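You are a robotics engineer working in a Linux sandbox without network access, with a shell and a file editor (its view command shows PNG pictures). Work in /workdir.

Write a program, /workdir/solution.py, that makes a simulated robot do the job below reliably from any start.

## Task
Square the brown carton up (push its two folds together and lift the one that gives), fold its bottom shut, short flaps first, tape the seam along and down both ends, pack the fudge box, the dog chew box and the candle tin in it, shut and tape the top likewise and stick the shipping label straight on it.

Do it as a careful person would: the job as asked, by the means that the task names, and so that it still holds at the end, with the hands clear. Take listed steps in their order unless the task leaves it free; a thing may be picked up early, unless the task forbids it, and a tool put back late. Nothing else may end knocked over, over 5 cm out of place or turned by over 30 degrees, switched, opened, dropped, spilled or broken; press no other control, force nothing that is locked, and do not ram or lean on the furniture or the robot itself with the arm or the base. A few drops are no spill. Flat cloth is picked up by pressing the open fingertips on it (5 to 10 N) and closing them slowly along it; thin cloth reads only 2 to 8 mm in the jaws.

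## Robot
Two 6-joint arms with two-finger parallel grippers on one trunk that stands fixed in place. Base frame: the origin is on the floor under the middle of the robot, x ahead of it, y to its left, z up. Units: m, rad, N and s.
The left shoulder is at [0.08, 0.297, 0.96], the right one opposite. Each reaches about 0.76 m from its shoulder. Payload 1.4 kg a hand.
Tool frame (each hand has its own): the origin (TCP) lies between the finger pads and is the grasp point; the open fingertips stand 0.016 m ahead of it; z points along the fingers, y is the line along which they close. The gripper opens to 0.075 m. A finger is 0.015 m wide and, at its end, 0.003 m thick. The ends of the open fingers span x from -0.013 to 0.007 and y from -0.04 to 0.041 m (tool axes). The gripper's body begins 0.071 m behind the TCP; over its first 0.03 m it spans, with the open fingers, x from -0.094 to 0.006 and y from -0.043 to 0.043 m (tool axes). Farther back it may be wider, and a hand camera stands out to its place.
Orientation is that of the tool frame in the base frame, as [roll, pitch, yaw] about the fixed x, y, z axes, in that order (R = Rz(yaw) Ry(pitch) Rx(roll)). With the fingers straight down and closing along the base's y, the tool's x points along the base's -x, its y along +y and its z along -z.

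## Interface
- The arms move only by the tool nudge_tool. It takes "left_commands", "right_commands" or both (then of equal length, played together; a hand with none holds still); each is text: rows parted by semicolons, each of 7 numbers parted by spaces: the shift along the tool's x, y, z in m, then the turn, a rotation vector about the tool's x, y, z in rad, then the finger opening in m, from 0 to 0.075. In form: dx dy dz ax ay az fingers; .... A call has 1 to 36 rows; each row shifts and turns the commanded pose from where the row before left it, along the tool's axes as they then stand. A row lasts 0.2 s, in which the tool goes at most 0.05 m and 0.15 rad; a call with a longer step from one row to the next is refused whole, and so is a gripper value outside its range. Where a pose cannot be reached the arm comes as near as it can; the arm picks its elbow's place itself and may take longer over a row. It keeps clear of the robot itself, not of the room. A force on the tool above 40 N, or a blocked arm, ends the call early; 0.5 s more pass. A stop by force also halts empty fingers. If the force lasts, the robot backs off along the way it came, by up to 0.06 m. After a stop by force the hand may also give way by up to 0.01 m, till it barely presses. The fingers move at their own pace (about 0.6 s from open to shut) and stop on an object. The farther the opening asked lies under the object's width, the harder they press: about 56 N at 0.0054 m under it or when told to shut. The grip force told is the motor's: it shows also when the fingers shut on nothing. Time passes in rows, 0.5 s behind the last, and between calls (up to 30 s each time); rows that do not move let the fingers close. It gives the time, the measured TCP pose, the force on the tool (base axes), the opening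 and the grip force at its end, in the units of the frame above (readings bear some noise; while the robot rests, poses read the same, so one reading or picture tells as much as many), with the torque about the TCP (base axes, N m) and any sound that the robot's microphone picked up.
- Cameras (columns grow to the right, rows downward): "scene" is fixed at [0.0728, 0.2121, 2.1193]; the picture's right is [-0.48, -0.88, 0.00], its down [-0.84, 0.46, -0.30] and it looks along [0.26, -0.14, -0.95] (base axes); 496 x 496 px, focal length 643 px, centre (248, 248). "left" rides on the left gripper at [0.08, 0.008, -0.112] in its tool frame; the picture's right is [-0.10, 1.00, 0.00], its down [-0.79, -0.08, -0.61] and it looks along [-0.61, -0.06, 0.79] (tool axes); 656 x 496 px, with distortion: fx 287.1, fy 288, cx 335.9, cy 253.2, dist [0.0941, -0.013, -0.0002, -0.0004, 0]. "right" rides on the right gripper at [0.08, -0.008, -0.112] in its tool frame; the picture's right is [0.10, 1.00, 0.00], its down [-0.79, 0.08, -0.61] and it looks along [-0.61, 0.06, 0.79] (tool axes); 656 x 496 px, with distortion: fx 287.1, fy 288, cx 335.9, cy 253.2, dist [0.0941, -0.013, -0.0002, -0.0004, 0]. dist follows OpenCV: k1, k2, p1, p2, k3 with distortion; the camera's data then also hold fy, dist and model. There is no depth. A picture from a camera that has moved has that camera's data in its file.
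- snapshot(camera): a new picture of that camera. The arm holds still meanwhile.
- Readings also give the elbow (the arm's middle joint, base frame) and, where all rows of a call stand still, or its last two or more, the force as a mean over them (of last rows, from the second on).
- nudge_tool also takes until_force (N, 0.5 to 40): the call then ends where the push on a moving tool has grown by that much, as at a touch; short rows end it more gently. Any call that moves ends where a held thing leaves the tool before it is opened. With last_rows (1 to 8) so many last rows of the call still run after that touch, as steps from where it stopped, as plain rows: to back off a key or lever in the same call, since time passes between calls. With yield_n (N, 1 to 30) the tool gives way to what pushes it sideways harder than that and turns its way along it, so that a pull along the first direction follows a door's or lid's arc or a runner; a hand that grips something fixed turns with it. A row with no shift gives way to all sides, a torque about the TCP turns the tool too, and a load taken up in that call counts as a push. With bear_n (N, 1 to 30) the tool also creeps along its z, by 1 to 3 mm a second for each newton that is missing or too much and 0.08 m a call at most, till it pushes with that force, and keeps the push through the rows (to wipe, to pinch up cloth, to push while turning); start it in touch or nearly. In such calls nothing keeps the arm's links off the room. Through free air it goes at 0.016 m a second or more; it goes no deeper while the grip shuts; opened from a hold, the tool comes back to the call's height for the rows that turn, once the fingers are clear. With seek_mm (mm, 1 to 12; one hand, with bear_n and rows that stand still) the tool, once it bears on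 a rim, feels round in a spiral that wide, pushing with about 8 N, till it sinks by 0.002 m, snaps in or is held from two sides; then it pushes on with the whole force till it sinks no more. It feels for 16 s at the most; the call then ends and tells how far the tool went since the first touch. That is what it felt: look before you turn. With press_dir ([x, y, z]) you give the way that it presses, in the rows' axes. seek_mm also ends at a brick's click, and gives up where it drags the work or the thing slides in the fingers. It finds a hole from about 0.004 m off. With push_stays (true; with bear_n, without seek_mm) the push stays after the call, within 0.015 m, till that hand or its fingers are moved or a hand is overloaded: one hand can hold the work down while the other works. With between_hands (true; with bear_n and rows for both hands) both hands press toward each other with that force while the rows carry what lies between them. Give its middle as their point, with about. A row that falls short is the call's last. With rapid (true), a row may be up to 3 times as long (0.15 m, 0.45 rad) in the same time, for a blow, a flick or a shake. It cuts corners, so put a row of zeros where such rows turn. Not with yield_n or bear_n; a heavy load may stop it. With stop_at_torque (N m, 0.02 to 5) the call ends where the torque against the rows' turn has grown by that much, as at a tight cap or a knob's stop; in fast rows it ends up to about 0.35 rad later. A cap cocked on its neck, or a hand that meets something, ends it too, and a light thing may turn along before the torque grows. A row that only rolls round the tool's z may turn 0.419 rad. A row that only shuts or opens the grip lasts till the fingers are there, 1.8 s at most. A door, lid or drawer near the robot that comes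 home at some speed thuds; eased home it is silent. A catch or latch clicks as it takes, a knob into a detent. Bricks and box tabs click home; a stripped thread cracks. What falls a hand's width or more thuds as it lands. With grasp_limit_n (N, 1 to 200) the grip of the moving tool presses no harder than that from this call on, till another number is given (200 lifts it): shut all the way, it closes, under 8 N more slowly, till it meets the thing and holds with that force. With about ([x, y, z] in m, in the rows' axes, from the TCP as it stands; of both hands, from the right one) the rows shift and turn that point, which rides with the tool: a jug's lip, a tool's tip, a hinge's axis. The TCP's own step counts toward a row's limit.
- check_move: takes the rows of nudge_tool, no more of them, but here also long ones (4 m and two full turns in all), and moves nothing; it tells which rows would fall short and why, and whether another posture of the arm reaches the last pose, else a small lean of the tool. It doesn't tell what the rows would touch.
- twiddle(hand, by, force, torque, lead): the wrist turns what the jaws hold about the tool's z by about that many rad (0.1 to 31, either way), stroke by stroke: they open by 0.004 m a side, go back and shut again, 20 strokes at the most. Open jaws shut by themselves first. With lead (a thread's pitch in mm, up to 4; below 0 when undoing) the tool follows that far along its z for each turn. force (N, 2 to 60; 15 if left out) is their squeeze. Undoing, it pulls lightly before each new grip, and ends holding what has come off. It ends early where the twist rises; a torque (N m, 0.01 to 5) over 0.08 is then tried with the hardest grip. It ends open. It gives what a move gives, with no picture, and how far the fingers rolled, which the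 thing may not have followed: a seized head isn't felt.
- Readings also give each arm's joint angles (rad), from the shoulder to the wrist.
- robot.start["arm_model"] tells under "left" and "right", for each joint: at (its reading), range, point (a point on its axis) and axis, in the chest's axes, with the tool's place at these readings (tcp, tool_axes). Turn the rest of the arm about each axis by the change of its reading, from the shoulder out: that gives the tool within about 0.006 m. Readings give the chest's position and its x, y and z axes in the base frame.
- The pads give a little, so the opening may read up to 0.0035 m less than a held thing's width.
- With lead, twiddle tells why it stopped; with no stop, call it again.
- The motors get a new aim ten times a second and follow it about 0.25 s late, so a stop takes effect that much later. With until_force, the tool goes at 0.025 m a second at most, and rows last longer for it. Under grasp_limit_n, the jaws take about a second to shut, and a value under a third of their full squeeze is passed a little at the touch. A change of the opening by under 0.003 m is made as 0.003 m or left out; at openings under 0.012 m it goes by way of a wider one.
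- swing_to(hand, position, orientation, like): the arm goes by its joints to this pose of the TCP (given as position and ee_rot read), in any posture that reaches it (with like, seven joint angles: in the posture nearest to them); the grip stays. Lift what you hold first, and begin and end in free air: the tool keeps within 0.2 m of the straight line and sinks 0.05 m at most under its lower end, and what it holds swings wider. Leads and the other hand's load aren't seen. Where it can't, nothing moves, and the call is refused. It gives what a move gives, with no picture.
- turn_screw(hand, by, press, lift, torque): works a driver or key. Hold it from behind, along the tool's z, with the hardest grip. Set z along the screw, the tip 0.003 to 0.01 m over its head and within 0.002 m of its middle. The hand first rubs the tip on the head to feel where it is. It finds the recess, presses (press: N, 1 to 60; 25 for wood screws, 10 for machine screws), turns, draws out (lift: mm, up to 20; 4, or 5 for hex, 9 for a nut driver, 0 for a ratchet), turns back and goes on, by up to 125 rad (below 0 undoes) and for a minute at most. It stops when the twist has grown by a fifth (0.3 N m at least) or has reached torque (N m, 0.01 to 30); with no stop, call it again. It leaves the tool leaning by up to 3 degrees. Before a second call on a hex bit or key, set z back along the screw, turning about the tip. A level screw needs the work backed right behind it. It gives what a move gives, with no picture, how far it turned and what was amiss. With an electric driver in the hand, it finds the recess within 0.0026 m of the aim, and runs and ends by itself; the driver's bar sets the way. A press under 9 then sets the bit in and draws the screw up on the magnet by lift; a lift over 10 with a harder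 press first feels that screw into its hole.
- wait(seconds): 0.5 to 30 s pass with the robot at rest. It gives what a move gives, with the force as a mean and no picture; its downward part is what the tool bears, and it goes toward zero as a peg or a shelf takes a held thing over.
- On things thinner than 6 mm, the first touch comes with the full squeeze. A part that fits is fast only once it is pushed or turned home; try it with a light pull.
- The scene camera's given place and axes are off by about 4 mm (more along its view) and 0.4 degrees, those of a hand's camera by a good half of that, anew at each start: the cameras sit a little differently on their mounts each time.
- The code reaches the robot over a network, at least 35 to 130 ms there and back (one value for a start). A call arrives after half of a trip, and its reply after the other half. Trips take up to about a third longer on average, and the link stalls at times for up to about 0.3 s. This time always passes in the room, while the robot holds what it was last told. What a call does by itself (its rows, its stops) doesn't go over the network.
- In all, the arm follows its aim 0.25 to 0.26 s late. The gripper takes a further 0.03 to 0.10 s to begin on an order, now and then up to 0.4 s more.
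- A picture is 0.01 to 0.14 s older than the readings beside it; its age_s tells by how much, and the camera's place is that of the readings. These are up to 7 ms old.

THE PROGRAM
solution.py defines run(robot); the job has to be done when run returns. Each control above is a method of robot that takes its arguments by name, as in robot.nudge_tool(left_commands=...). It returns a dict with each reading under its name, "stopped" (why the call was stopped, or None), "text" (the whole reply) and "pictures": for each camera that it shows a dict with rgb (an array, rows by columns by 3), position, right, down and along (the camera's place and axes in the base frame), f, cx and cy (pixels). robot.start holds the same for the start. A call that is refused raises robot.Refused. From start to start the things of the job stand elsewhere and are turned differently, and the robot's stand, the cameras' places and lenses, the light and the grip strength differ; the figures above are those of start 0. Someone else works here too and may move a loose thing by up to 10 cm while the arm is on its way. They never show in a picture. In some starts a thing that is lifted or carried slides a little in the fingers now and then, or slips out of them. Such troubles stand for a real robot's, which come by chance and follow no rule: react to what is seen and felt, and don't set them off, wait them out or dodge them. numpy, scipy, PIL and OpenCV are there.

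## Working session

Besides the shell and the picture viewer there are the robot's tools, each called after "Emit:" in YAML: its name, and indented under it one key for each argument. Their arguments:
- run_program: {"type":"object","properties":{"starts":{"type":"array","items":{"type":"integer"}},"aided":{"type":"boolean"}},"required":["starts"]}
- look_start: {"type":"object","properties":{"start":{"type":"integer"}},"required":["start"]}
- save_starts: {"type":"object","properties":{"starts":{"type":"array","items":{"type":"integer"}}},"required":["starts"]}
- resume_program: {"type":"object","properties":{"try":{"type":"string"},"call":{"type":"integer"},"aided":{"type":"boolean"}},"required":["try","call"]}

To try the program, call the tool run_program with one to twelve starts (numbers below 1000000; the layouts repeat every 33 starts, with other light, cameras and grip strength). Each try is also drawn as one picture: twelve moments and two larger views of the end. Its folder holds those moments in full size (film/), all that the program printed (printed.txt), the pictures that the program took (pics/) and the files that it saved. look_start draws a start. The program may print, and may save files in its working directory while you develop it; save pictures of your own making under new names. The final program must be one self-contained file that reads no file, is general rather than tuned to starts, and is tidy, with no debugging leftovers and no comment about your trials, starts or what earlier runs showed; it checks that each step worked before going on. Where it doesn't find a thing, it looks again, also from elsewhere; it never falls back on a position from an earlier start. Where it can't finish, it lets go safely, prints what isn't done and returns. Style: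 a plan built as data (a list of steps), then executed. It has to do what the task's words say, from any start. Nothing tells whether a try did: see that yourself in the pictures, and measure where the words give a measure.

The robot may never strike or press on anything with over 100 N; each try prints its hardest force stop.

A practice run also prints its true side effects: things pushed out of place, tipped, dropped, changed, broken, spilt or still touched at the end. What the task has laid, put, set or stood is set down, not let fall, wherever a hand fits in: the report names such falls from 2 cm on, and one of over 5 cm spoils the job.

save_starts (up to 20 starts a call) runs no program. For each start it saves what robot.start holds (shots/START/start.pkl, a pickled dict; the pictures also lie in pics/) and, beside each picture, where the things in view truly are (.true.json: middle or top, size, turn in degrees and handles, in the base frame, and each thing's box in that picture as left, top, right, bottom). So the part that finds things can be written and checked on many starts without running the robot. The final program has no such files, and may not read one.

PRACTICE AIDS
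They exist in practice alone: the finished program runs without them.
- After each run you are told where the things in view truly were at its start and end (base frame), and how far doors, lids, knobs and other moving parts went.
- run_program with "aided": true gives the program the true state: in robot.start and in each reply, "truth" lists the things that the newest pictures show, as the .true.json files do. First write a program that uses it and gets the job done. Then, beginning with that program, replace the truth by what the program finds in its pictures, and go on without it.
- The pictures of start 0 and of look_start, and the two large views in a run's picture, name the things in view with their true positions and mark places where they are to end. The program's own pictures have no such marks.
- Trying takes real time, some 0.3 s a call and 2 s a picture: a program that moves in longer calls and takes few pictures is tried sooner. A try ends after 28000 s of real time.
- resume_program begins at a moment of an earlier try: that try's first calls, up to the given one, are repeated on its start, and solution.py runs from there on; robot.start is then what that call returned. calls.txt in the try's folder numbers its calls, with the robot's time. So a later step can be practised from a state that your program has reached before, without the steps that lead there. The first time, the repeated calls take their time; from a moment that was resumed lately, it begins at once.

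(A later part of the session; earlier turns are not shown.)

Emit:
run_program:
  starts: [0]
  aided: true

```text
start 0: the program ran to its end; ended at 43 s after 41 calls; force stops 0; side effects: none; picture: runs/004_start0/film.png
truly, at the start (base frame, m): brown carton middle [0.474, 0.021, 0.75], turned -89.0 degrees; fudge box middle [0.33, 0.222, 0.766], turned 82.0 degrees; brown carton inside top [0.429, 0.021, 0.836], turned -89.0 degrees; dog chew box middle [0.449, 0.203, 0.768], turned -130.0 degrees; candle tin middle [0.331, -0.306, 0.768], turned 73.0 degrees; shipping label middle [0.591, 0.287, 0.823], turned -89.0 degrees; brown carton back bottom flap middle [0.382, -0.15, 0.76], turned to 0.0 degrees (shut 90.0, open 0.0); brown carton left bottom flap middle [0.384, 0.055, 0.757], turned to 0.0 degrees (shut 90.0, open 0.0); brown carton left wall middle [0.474, 0.056, 0.757], turned to 2.0 degrees (shut 90.0, open 0.0); brown carton front bottom flap middle [0.38, 0.02, 0.75], turned to 0.0 degrees (shut 90.0, open 0.0); label feeder middle [0.617, 0.287, 0.785], turned -89.0 degrees; brown carton back wall middle [0.476, -0.149, 0.76], turned to 178.0 degrees (shut 90.0, open 0.0); brown carton left top flap middle [0.564, 0.057, 0.757], turned to 0.0 degrees (shut 90.0, open 0.0); grey packing board middle [0.5, -0.064, 0.744], turned -89.0 degrees; brown carton front top flap middle [0.568, 0.022, 0.75], turned to 0.0 degrees (shut 90.0, open 0.0); brown carton back top flap middle [0.57, -0.148, 0.76], turned to 0.0 degrees (shut 90.0, open 0.0)
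truly, at the end (base frame, m): brown carton middle [0.474, 0.021, 0.75], turned -89.0 degrees; fudge box middle [0.33, 0.222, 0.766], turned 82.0 degrees; brown carton inside top [0.429, 0.021, 0.836], turned -89.0 degrees; dog chew box middle [0.449, 0.203, 0.768], turned -130.0 degrees; candle tin middle [0.331, -0.306, 0.768], turned 73.0 degrees; shipping label middle [0.591, 0.287, 0.823], turned -89.0 degrees; red tape gun middle [0.493, -0.44, 0.777], turned 11.0 degrees; brown carton right bottom flap middle [0.386, -0.185, 0.753], turned to -0.0 degrees (shut 90.0, open 0.0); brown carton right wall middle [0.476, -0.184, 0.753], turned to 2.0 degrees (shut 90.0, open 0.0); brown carton back bottom flap middle [0.382, -0.15, 0.76], turned to 0.0 degrees (shut 90.0, open 0.0); label feeder middle [0.617, 0.287, 0.785], turned -89.0 degrees; brown carton back wall middle [0.476, -0.149, 0.76], turned to 178.0 degrees (shut 90.0, open 0.0); brown carton right top flap middle [0.566, -0.183, 0.753], turned to -0.0 degrees (shut 90.0, open 0.0); brown carton back top flap middle [0.57, -0.148, 0.76], turned to 0.0 degrees (shut 90.0, open 0.0); brown carton left bottom flap middle [0.384, 0.055, 0.757], turned to 0.0 degrees (shut 90.0, open 0.0); brown carton left wall middle [0.474, 0.056, 0.757], turned to 2.0 degrees (shut 90.0, open 0.0)
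truly, parts that move: brown carton back bottom flap turns from 90 (shut) to 0 (open) degrees: 0 at the start, 0 to 0 on the way, 0 at the end; brown carton left bottom flap turns from 90 (shut) to 0 (open) degrees: 0 at the start, 0 to 0 on the way, 0 at the end; brown carton left wall turns from 90 (shut) to 0 (open) degrees: 2 at the start, 2 to 2 on the way, 2 at the end; brown carton front bottom flap turns from 90 (shut) to 0 (open) degrees: 0 at the start, 0 to 0 on the way, 0 at the end; brown carton back wall turns from 90 (shut) to 0 (open) degrees: 178 at the start, 178 to 178 on the way, 178 at the end; brown carton left top flap turns from 90 (shut) to 0 (open) degrees: 0 at the start, 0 to 0 on the way, 0 at the end; brown carton front top flap turns from 90 (shut) to 0 (open) degrees: 0 at the start, 0 to 0 on the way, 0 at the end; brown carton back top flap turns from 90 (shut) to 0 (open) degrees: 0 at the start, 0 to 0 on the way, 0 at the end
7  0.0163] [-7.8, 2.8, -1.6] None 7.7 real 2.2639708518981934
snap 0.8190128803253174 ['right'] 16
right err [-0.0078  0.006  -0.0024] [1.1943 3.3028 0.3327] [-1.9, -0.7, -1.0] None 10.8 real 5.280186653137207
snap 1.0415823459625244 ['right'] 16
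right err [-0.0018 -0.0072  0.0059] [-0.2881 -0.4913 -0.3882] [-6.4, 1.1, -0.1] None 12.2 real 2.313157081604004
snap 1.3250806331634521 ['right'] 16
right err [ 0.0327 -0.0044 -0.0077] [-2.0964 -6.1866 -0.1471] [6.1, -2.5, 0.3] None 15.5 real 6.3357274532318115
snap 1.0144755840301514 ['right'] 16
right err [-0.0353  0.0137  0.0009] [ 2.2391  5.9895 -0.0093] [-3.5, 2.2, -0.3] None 18.5 real 5.792456150054932
snap 2.0108346939086914 ['right'] 16
right err [-0.0022  0.0012 -0.0032] [0.2051 0.2299 0.3773] [3.5, -0.8, 2.0] None 21.6 real 6.729163885116577
snap 1.0594122409820557 ['right'] 16
right err [ 0.0002 -0.0038  0.0029] [-0.4723  0.3073  0.0239] [0.6, 0.0, 2.7] None 23.4 real 3.054187059402466
snap 0.8915660381317139 ['right'] 16
right err [ 0.0087 -0.0037 -0.0068] [-0.7384 -4.0075 -0.5174] [-4.1, 2.0, -4.1] None 25.2 real 2.255157709121704
snap 0.7551050186157227 ['right'] 16
right err [-0.0122  0.0054 -0.0015] [0.7369 2.7514 0.216 ] [-0.5, -0.2, 0.7] None 27.8 real 4.555721998214722
snap 1.2181084156036377 ['right'] 16
right err [-0.0027 -0.001  -0.0025] [ 0.1163  0.7066 -0.0062] [-1.1, -0.4, 0.9] None 29.0 real 2.3542165756225586
snap 0.9575932025909424 ['right'] 16
right err [ 0.0034  0.0055 -0.0029] [-0.0948 -1.0883 -0.3786] [2.6, -0.5, 0.1] None 31.9 real 4.684035062789917
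snap 1.1438820362091064 ['right'] 16
left err [ 0.0024 -0.0024  0.0047] [-0.0639 -0.4356  0.0265] [0.3, -1.4, 2.5] None 33.9 real 3.4161946773529053
snap 1.0962302684783936 ['left'] 16
left err [-0.003   0.0013 -0.0055] [-0.0601  0.3632 -0.1057] [-0.8, -0.6, 2.6] None 35.3 real 2.7377026081085205
snap 0.8755199909210205 ['left'] 16
left err [ 0.0086 -0.0001 -0.0067] [ 0.3731 -5.5007 -0.0731] [-7.7, 0.5, -2.9] None 37.9 real 5.446274995803833
snap 0.7944633960723877 ['left'] 16
left err [-0.0053  0.0031 -0.0012] [-0.5279  2.4176  0.295 ] [-5.1, 2.2, -1.1] None 40.4 real 3.999006748199463
snap 0.8744468688964844 ['left'] 16
left err [ 0.0023 -0.0002 -0.005 ] [ 0.206  -0.5729  0.035 ] [0.6, -0.4, -0.1] None 43.0 real 4.273334980010986
snap 0.9391448497772217 ['left'] 16
taken
left hand would fall short: row 1 (row 1: joint 4 at its end (1 is at the shoulder); short by 0.278 m and 0.0 rad; no clear posture reaches the last pose from here)
```

```bash
cd /workdir/dev
cat > mont.py <<'EOF'
#!/usr/bin/env python3
# usage: mont.py out cols scale file...   (file may end with :x0,y0,x1,y1 crop and @180)
import sys,os
from PIL import Image, ImageDraw
out,cols,scale=sys.argv[1],int(sys.argv[2]),float(sys.argv[3])
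ims=[]
for f in sys.argv[4:]:
    flip=f.endswith('@180'); f=f.replace('@180','')
    crop=None
    if ':' in f: f,c=f.split(':'); crop=tuple(map(int,c.split(',')))
    im=Image.open(f).convert('RGB')
    if crop: im=im.crop(crop)
    if flip: im=im.rotate(180)
    im=im.resize((int(im.width*scale),int(im.height*scale)),Image.LANCZOS)
    d=ImageDraw.Draw(im); d.rectangle((0,0,90,11),fill='black'); d.text((1,0),os.path.basename(f)[:-4],fill='yellow')
    ims.append(im)
w=max(i.width for i in ims);h=max(i.height for i in ims)
W=Image.new('RGB',(w*cols,h*((len(ims)+cols-1)//cols)))
for k,i in enumerate(ims): W.paste(i,(w*(k%cols),h*(k//cols)))
W.save('/workdir/v/'+out+'.png')
EOF
chmod +x mont.py; cd ../runs/004_start0/pics; ls *.png; ../../../dev/mont.py a 3 1 007_right.png 009_right.png 011_right.png 013_right.png 017_right.png 021_right.png;  ../../../dev/mont.py b 3 1 025_right.png@180 027_right.png@180 037_left.png@180 031_left.png@180 033_left.png@180 035_left.png@180
```

```text
000_left.png
000_right.png
000_scene.png
005_right.png
008_right.png
010_right.png
012_right.png
015_right.png
017_right.png
020_right.png
022_right.png
024_right.png
027_right.png
029_right.png
031_right.png
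034_right.png
036_left.png
038_left.png
041_left.png
043_left.png
046_left.png
047_scene.pngTraceback (most recent call last):
  File "/workdir/runs/004_start0/pics/../../../dev/mont.py", line 11, in <module>
    im=Image.open(f).convert('RGB')
       ~~~~~~~~~~^^^
    fp = builtins.open(filename, "rb")
FileNotFoundError: [Errno 2] No such file or directory: '007_right.png'
Traceback (most recent call last):
  File "/workdir/runs/004_start0/pics/../../../dev/mont.py", line 11, in <module>
    im=Image.open(f).convert('RGB')
       ~~~~~~~~~~^^^
FileNotFoundError: [Errno 2] No such file or directory: '025_right.png'
```

View /workdir/v/a.png

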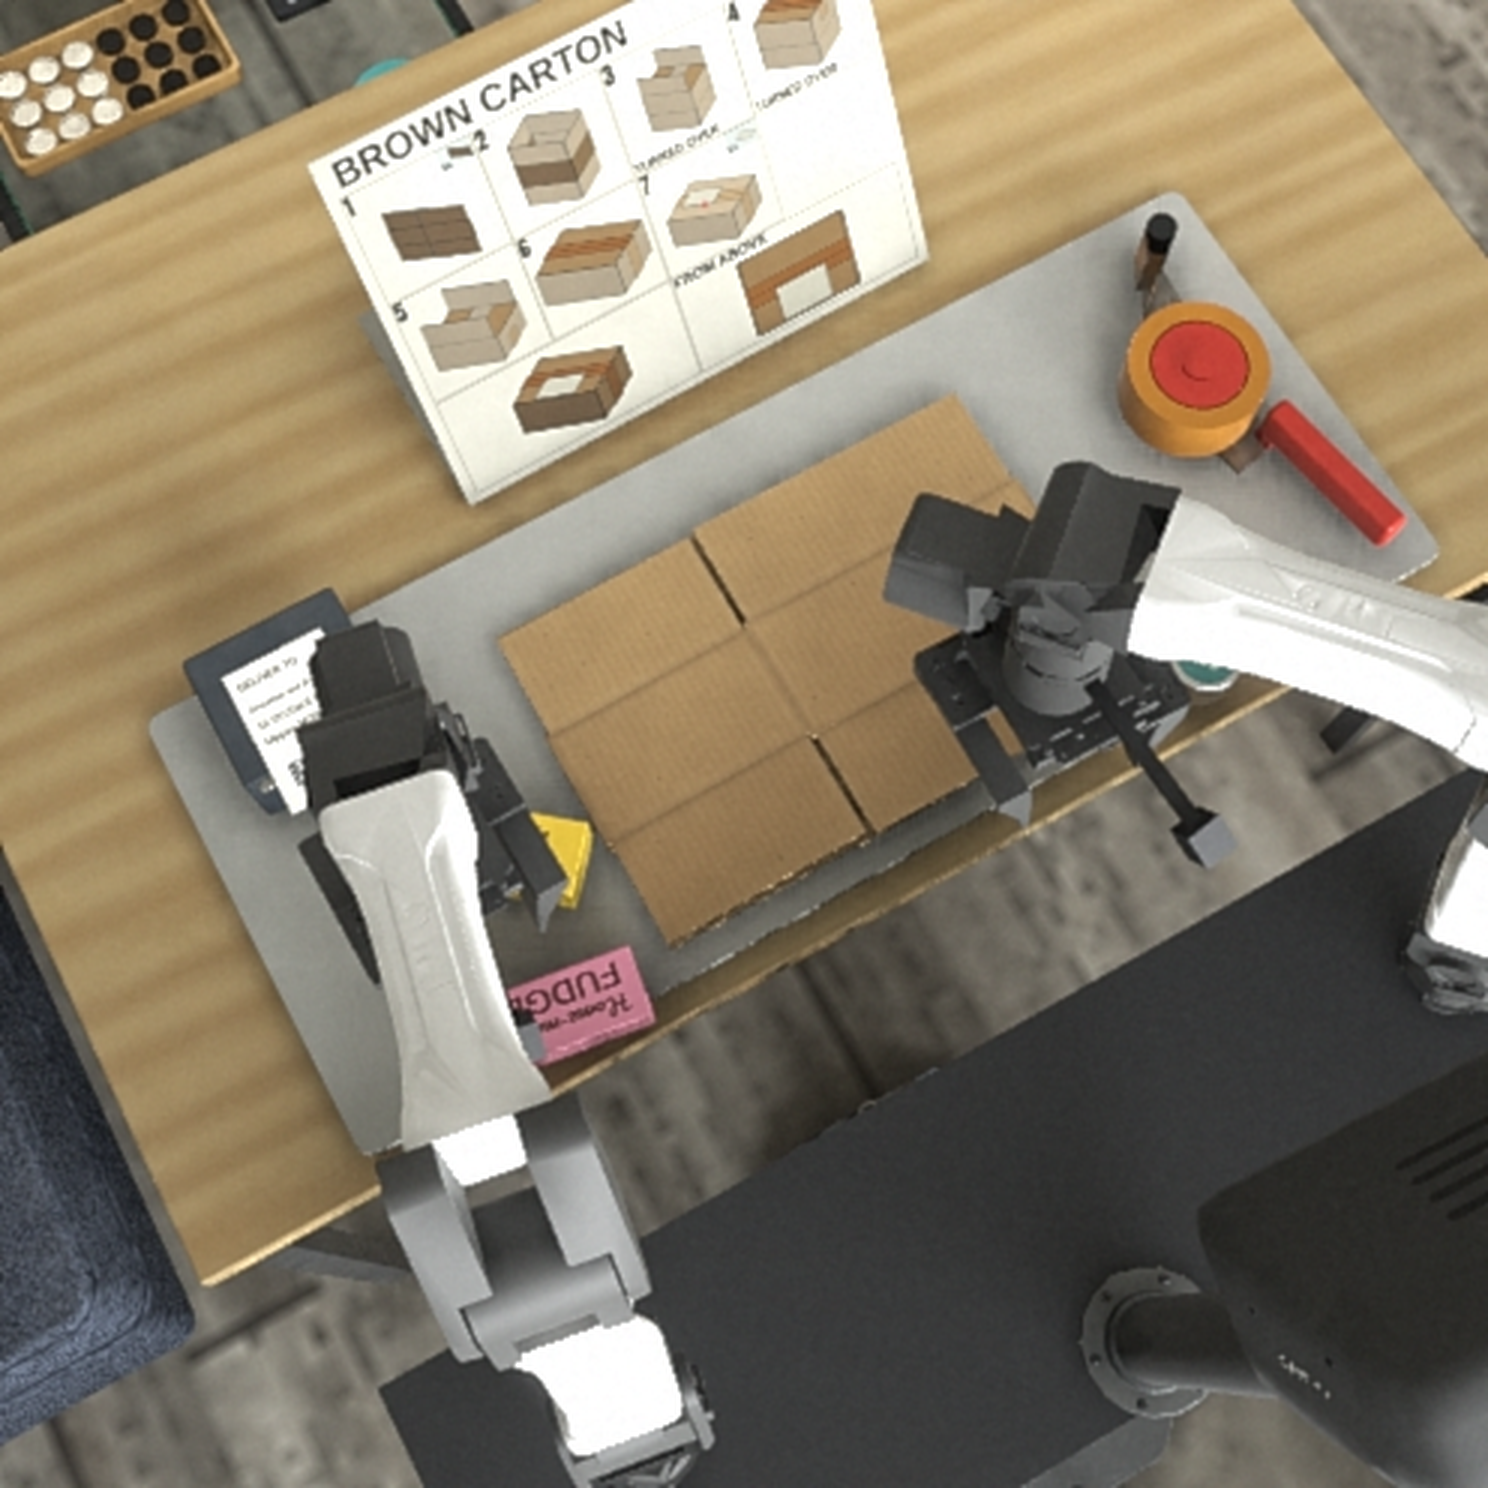

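View /workdir/v/b.png

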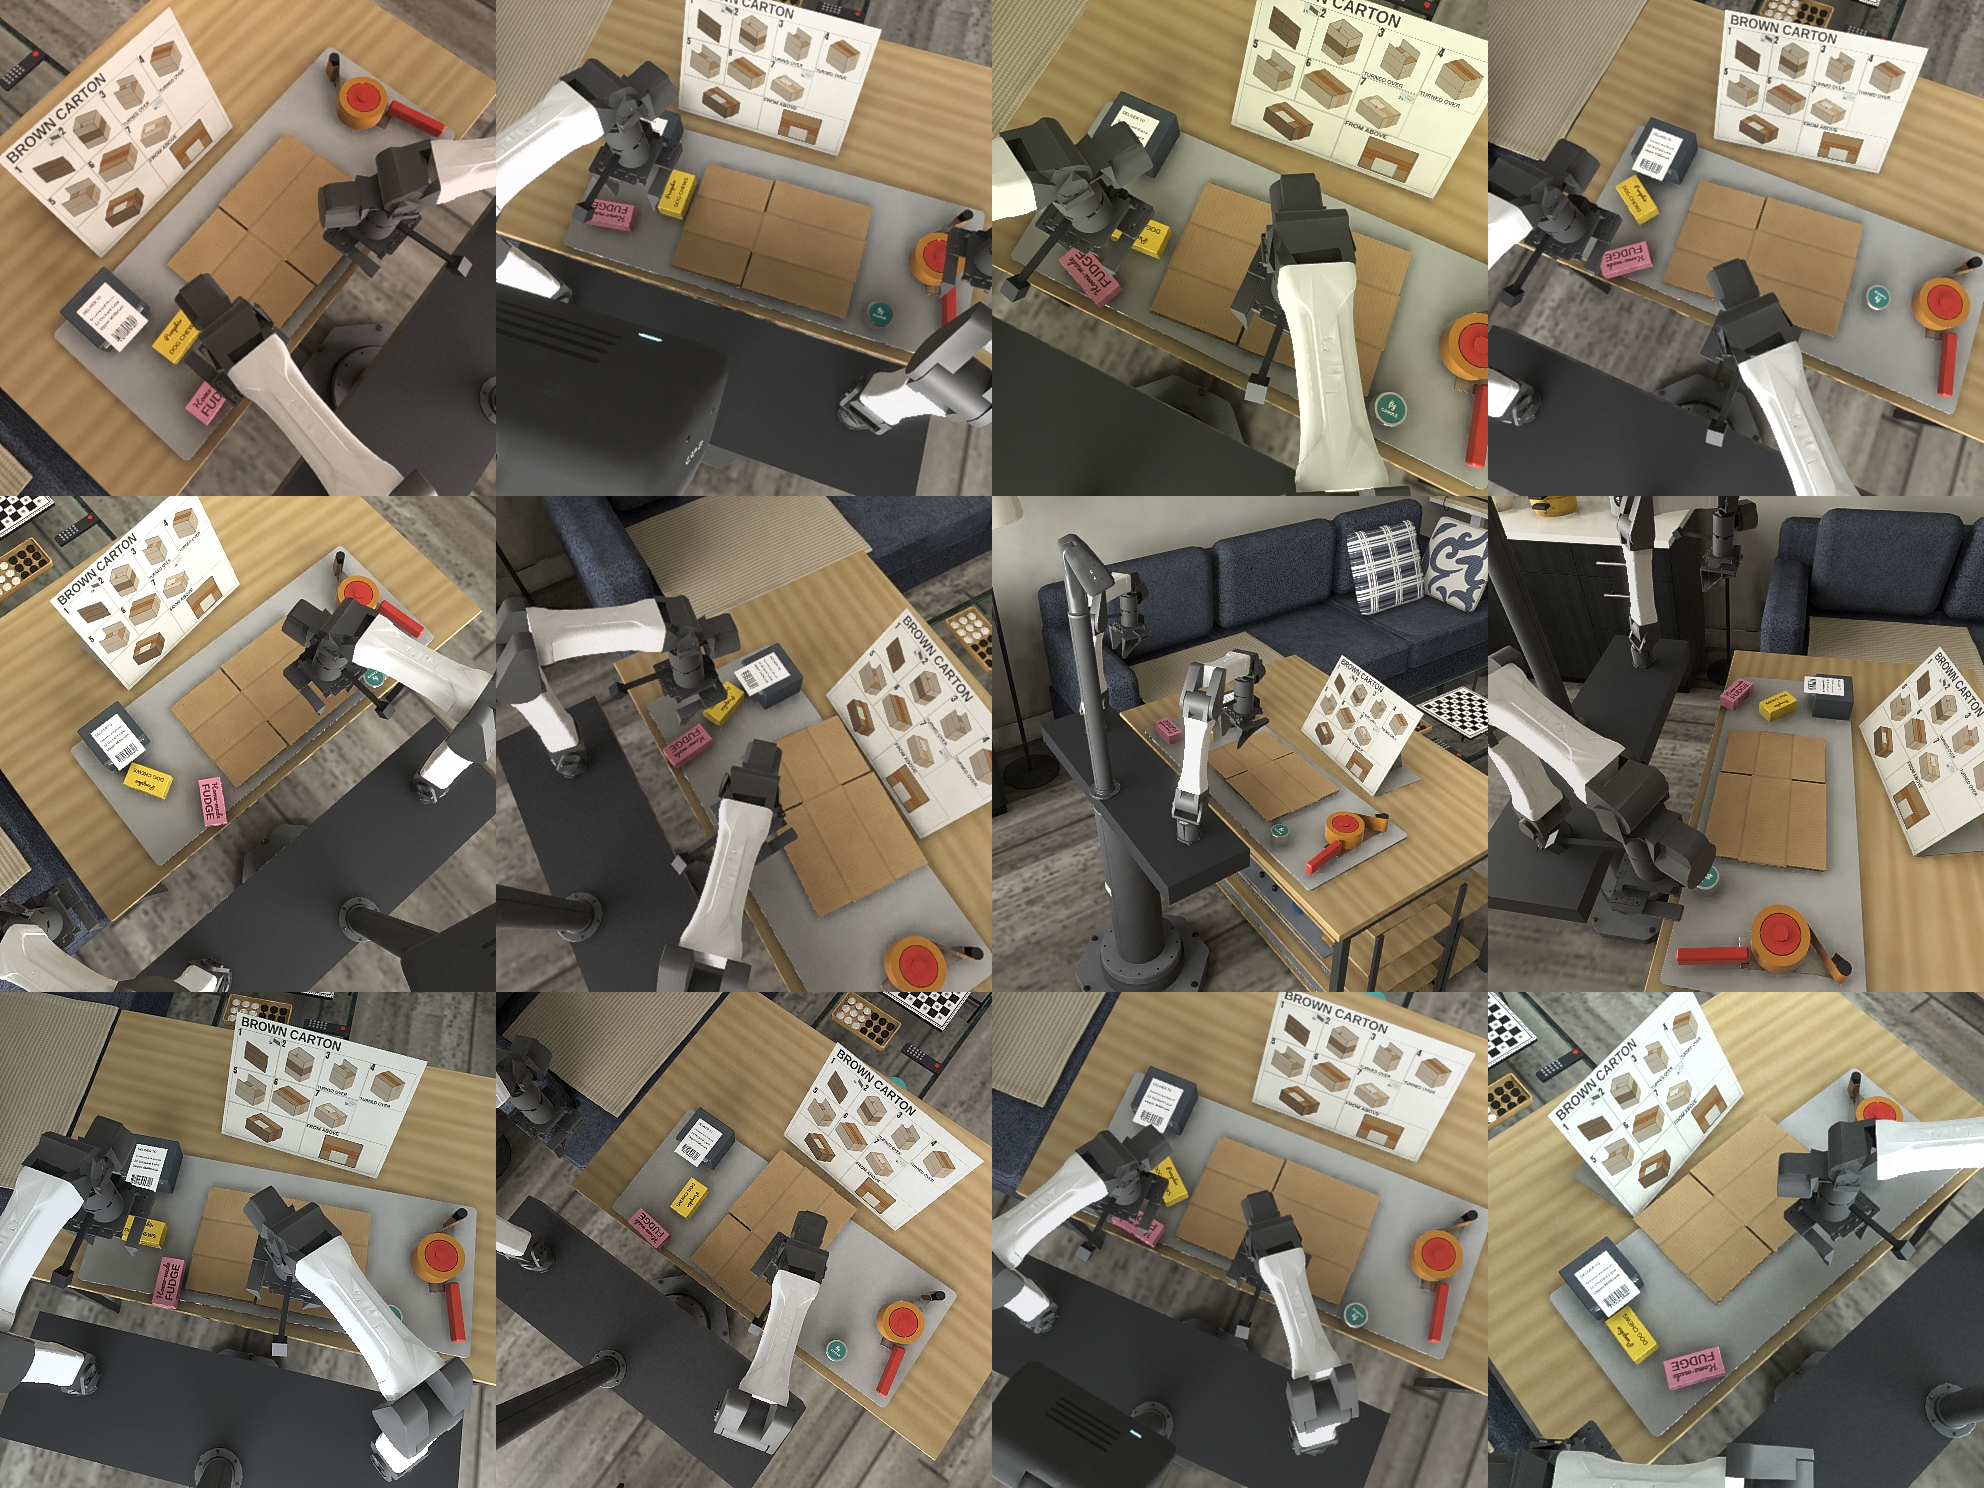

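```bash
cd /workdir/runs/004_start0/pics; rm /workdir/v/*; ../../../dev/mont.py a 3 1 008_right.png 010_right.png 012_right.png 015_right.png 020_right.png 024_right.png;  ../../../dev/mont.py b 3 1 029_right.png@180 031_right.png@180 043_left.png@180 036_left.png@180 038_left.png@180 041_left.png@180
```

```text
(no output)
```

View /workdir/v/a.png

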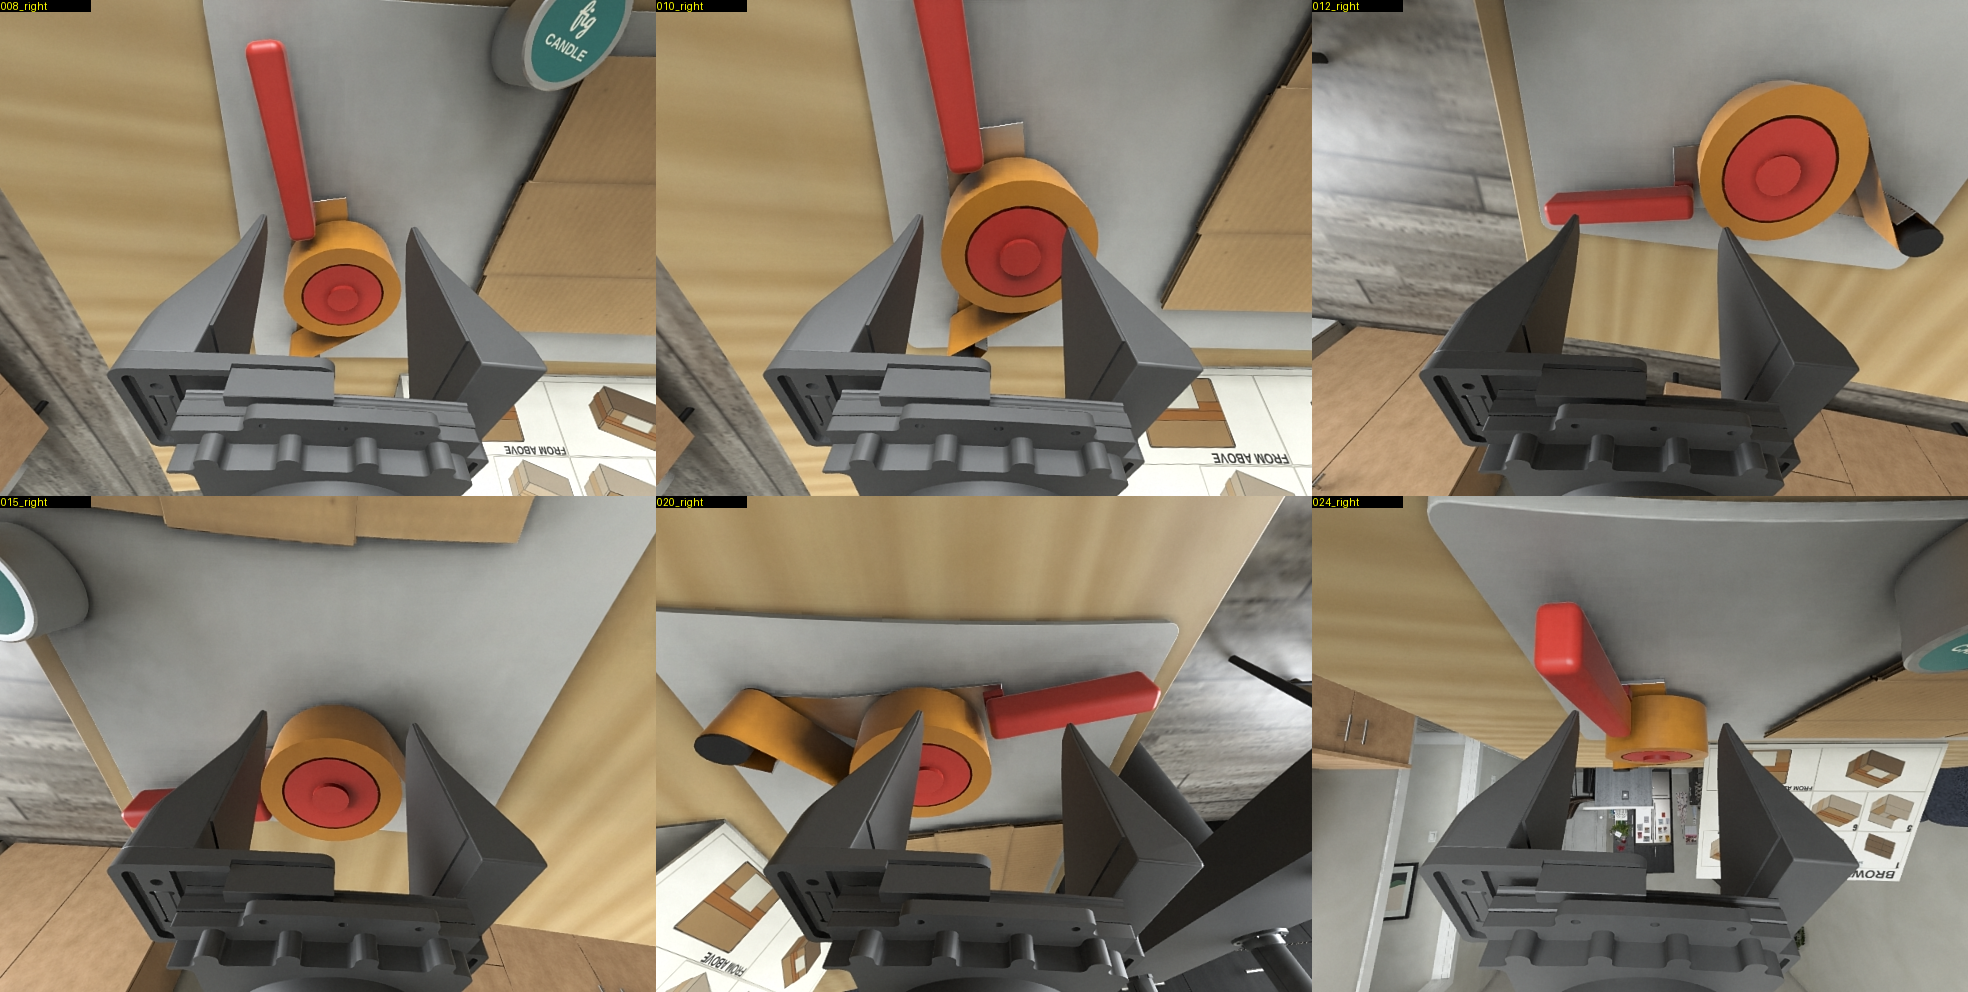

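View /workdir/v/b.png

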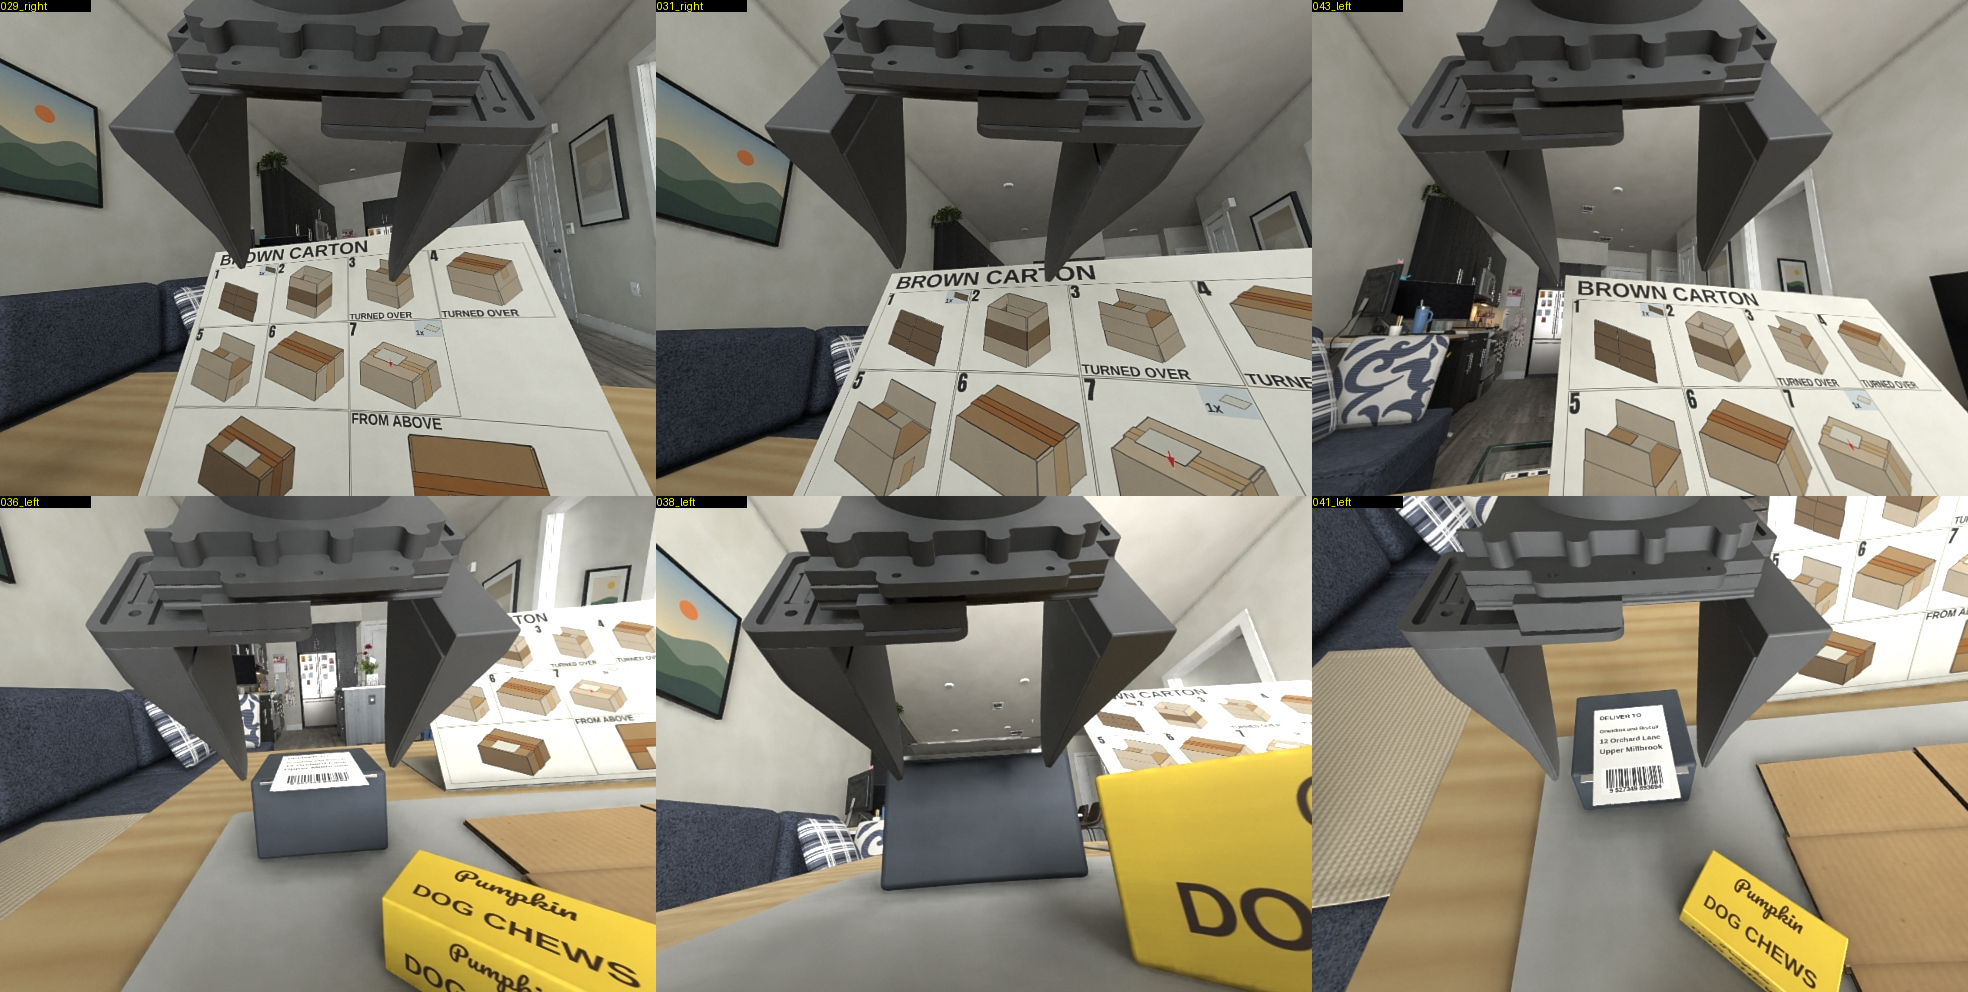

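```bash
cd /workdir/runs/004_start0/pics; cat ../printed.txt | grep err | cut -c1-100; ../../../dev/mont.py a 3 3 012_right.png:460,100,656,280 020_right.png:20,160,216,340 010_right.png:250,230,446,410 029_right.png:130,0,326,180@180 031_right.png:0,0,196,180@180 029_right.png:300,0,496,180@180
```

```text
right err [-0.0017  0.0012  0.0008] [-0.3209 -0.2859 -0.2066] [-3.6, 0.5, -1.7] None 4.8 real 3.3430
right err [-0.0007  0.0019  0.    ] [-0.0348  0.2864  0.3205] [-4.0, 1.6, -0.7] None 6.5 real 2.6280
right err [ 0.011  -0.0074  0.0014] [-0.7205 -2.8077  0.0163] [-7.8, 2.8, -1.6] None 7.7 real 2.2639
right err [-0.0078  0.006  -0.0024] [1.1943 3.3028 0.3327] [-1.9, -0.7, -1.0] None 10.8 real 5.28018
right err [-0.0018 -0.0072  0.0059] [-0.2881 -0.4913 -0.3882] [-6.4, 1.1, -0.1] None 12.2 real 2.313
right err [ 0.0327 -0.0044 -0.0077] [-2.0964 -6.1866 -0.1471] [6.1, -2.5, 0.3] None 15.5 real 6.3357
right err [-0.0353  0.0137  0.0009] [ 2.2391  5.9895 -0.0093] [-3.5, 2.2, -0.3] None 18.5 real 5.792
right err [-0.0022  0.0012 -0.0032] [0.2051 0.2299 0.3773] [3.5, -0.8, 2.0] None 21.6 real 6.7291638
right err [ 0.0002 -0.0038  0.0029] [-0.4723  0.3073  0.0239] [0.6, 0.0, 2.7] None 23.4 real 3.05418
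right err [ 0.0087 -0.0037 -0.0068] [-0.7384 -4.0075 -0.5174] [-4.1, 2.0, -4.1] None 25.2 real 2.255
right err [-0.0122  0.0054 -0.0015] [0.7369 2.7514 0.216 ] [-0.5, -0.2, 0.7] None 27.8 real 4.555721
right err [-0.0027 -0.001  -0.0025] [ 0.1163  0.7066 -0.0062] [-1.1, -0.4, 0.9] None 29.0 real 2.354
right err [ 0.0034  0.0055 -0.0029] [-0.0948 -1.0883 -0.3786] [2.6, -0.5, 0.1] None 31.9 real 4.6840
left err [ 0.0024 -0.0024  0.0047] [-0.0639 -0.4356  0.0265] [0.3, -1.4, 2.5] None 33.9 real 3.41619
left err [-0.003   0.0013 -0.0055] [-0.0601  0.3632 -0.1057] [-0.8, -0.6, 2.6] None 35.3 real 2.7377
left err [ 0.0086 -0.0001 -0.0067] [ 0.3731 -5.5007 -0.0731] [-7.7, 0.5, -2.9] None 37.9 real 5.4462
left err [-0.0053  0.0031 -0.0012] [-0.5279  2.4176  0.295 ] [-5.1, 2.2, -1.1] None 40.4 real 3.9990
left err [ 0.0023 -0.0002 -0.005 ] [ 0.206  -0.5729  0.035 ] [0.6, -0.4, -0.1] None 43.0 real 4.2733
```

View /workdir/v/a.png

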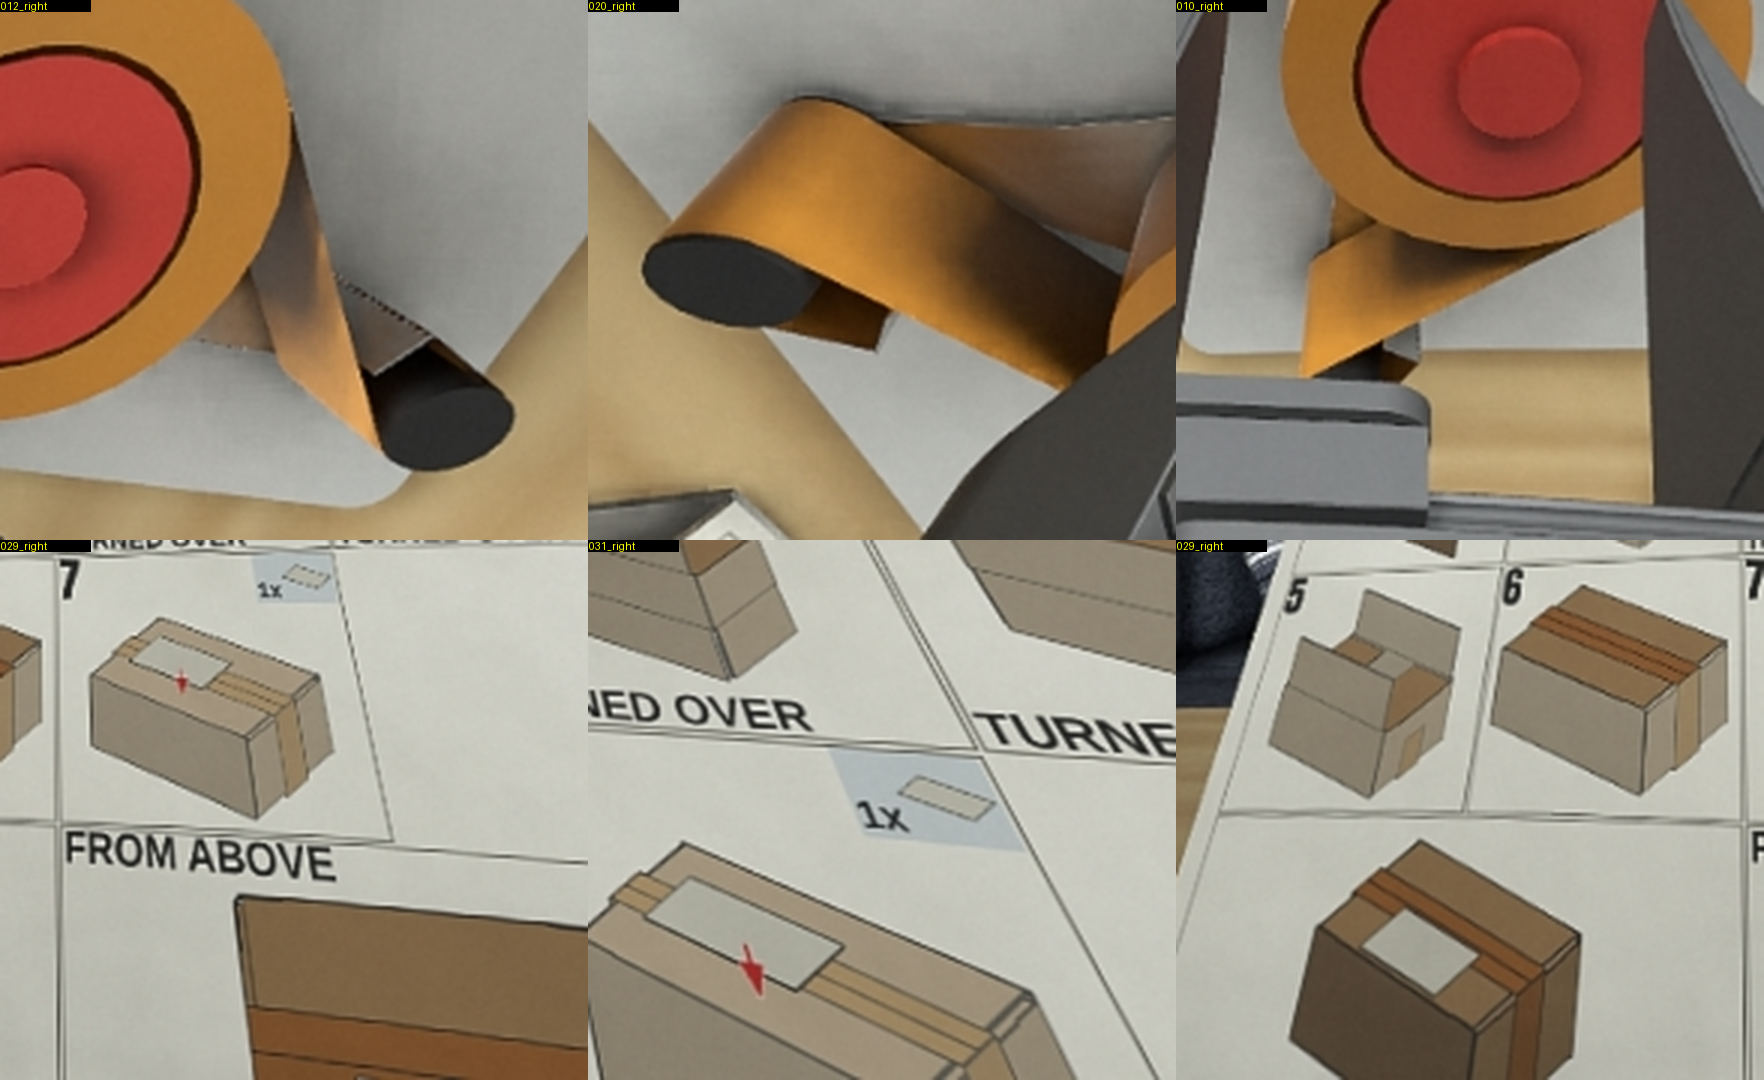

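```bash
cd /workdir/runs/004_start0; ls film; python3 -c "
from PIL import Image
print(Image.open('film.png').size); import glob; print([Image.open(f).size for f in sorted(glob.glob('film/*'))][:2])"; cat pics/008_right.json; ls pics | grep -c true; /workdir/dev/mont.py a 2 1 $(ls film/* | sed -n '3p;10p')
```

```text
00_0s.png
01_6s.png
02_12s.png
03_12s.png
04_19s.png
05_25s.png
06_32s.png
07_38s.png
08_43s.png
09_43s.png
10_43s.png
11_43s.png
(1280, 1000)
[(640, 400), (640, 400)]
{"position": [0.3399, -0.4571, 0.9921], "right": [-0.1018, 0.9948, 0.0005], "down": [0.7889, 0.0805, 0.6093], "along": [0.6061, 0.0625, -0.7929], "f": 287.1, "cx": 335.9, "cy": 253.2, "fy": 288.0, "dist": [0.0941, -0.013, -0.0002, -0.0004, 0], "model": "radial", "age_s": 0.108}0
```

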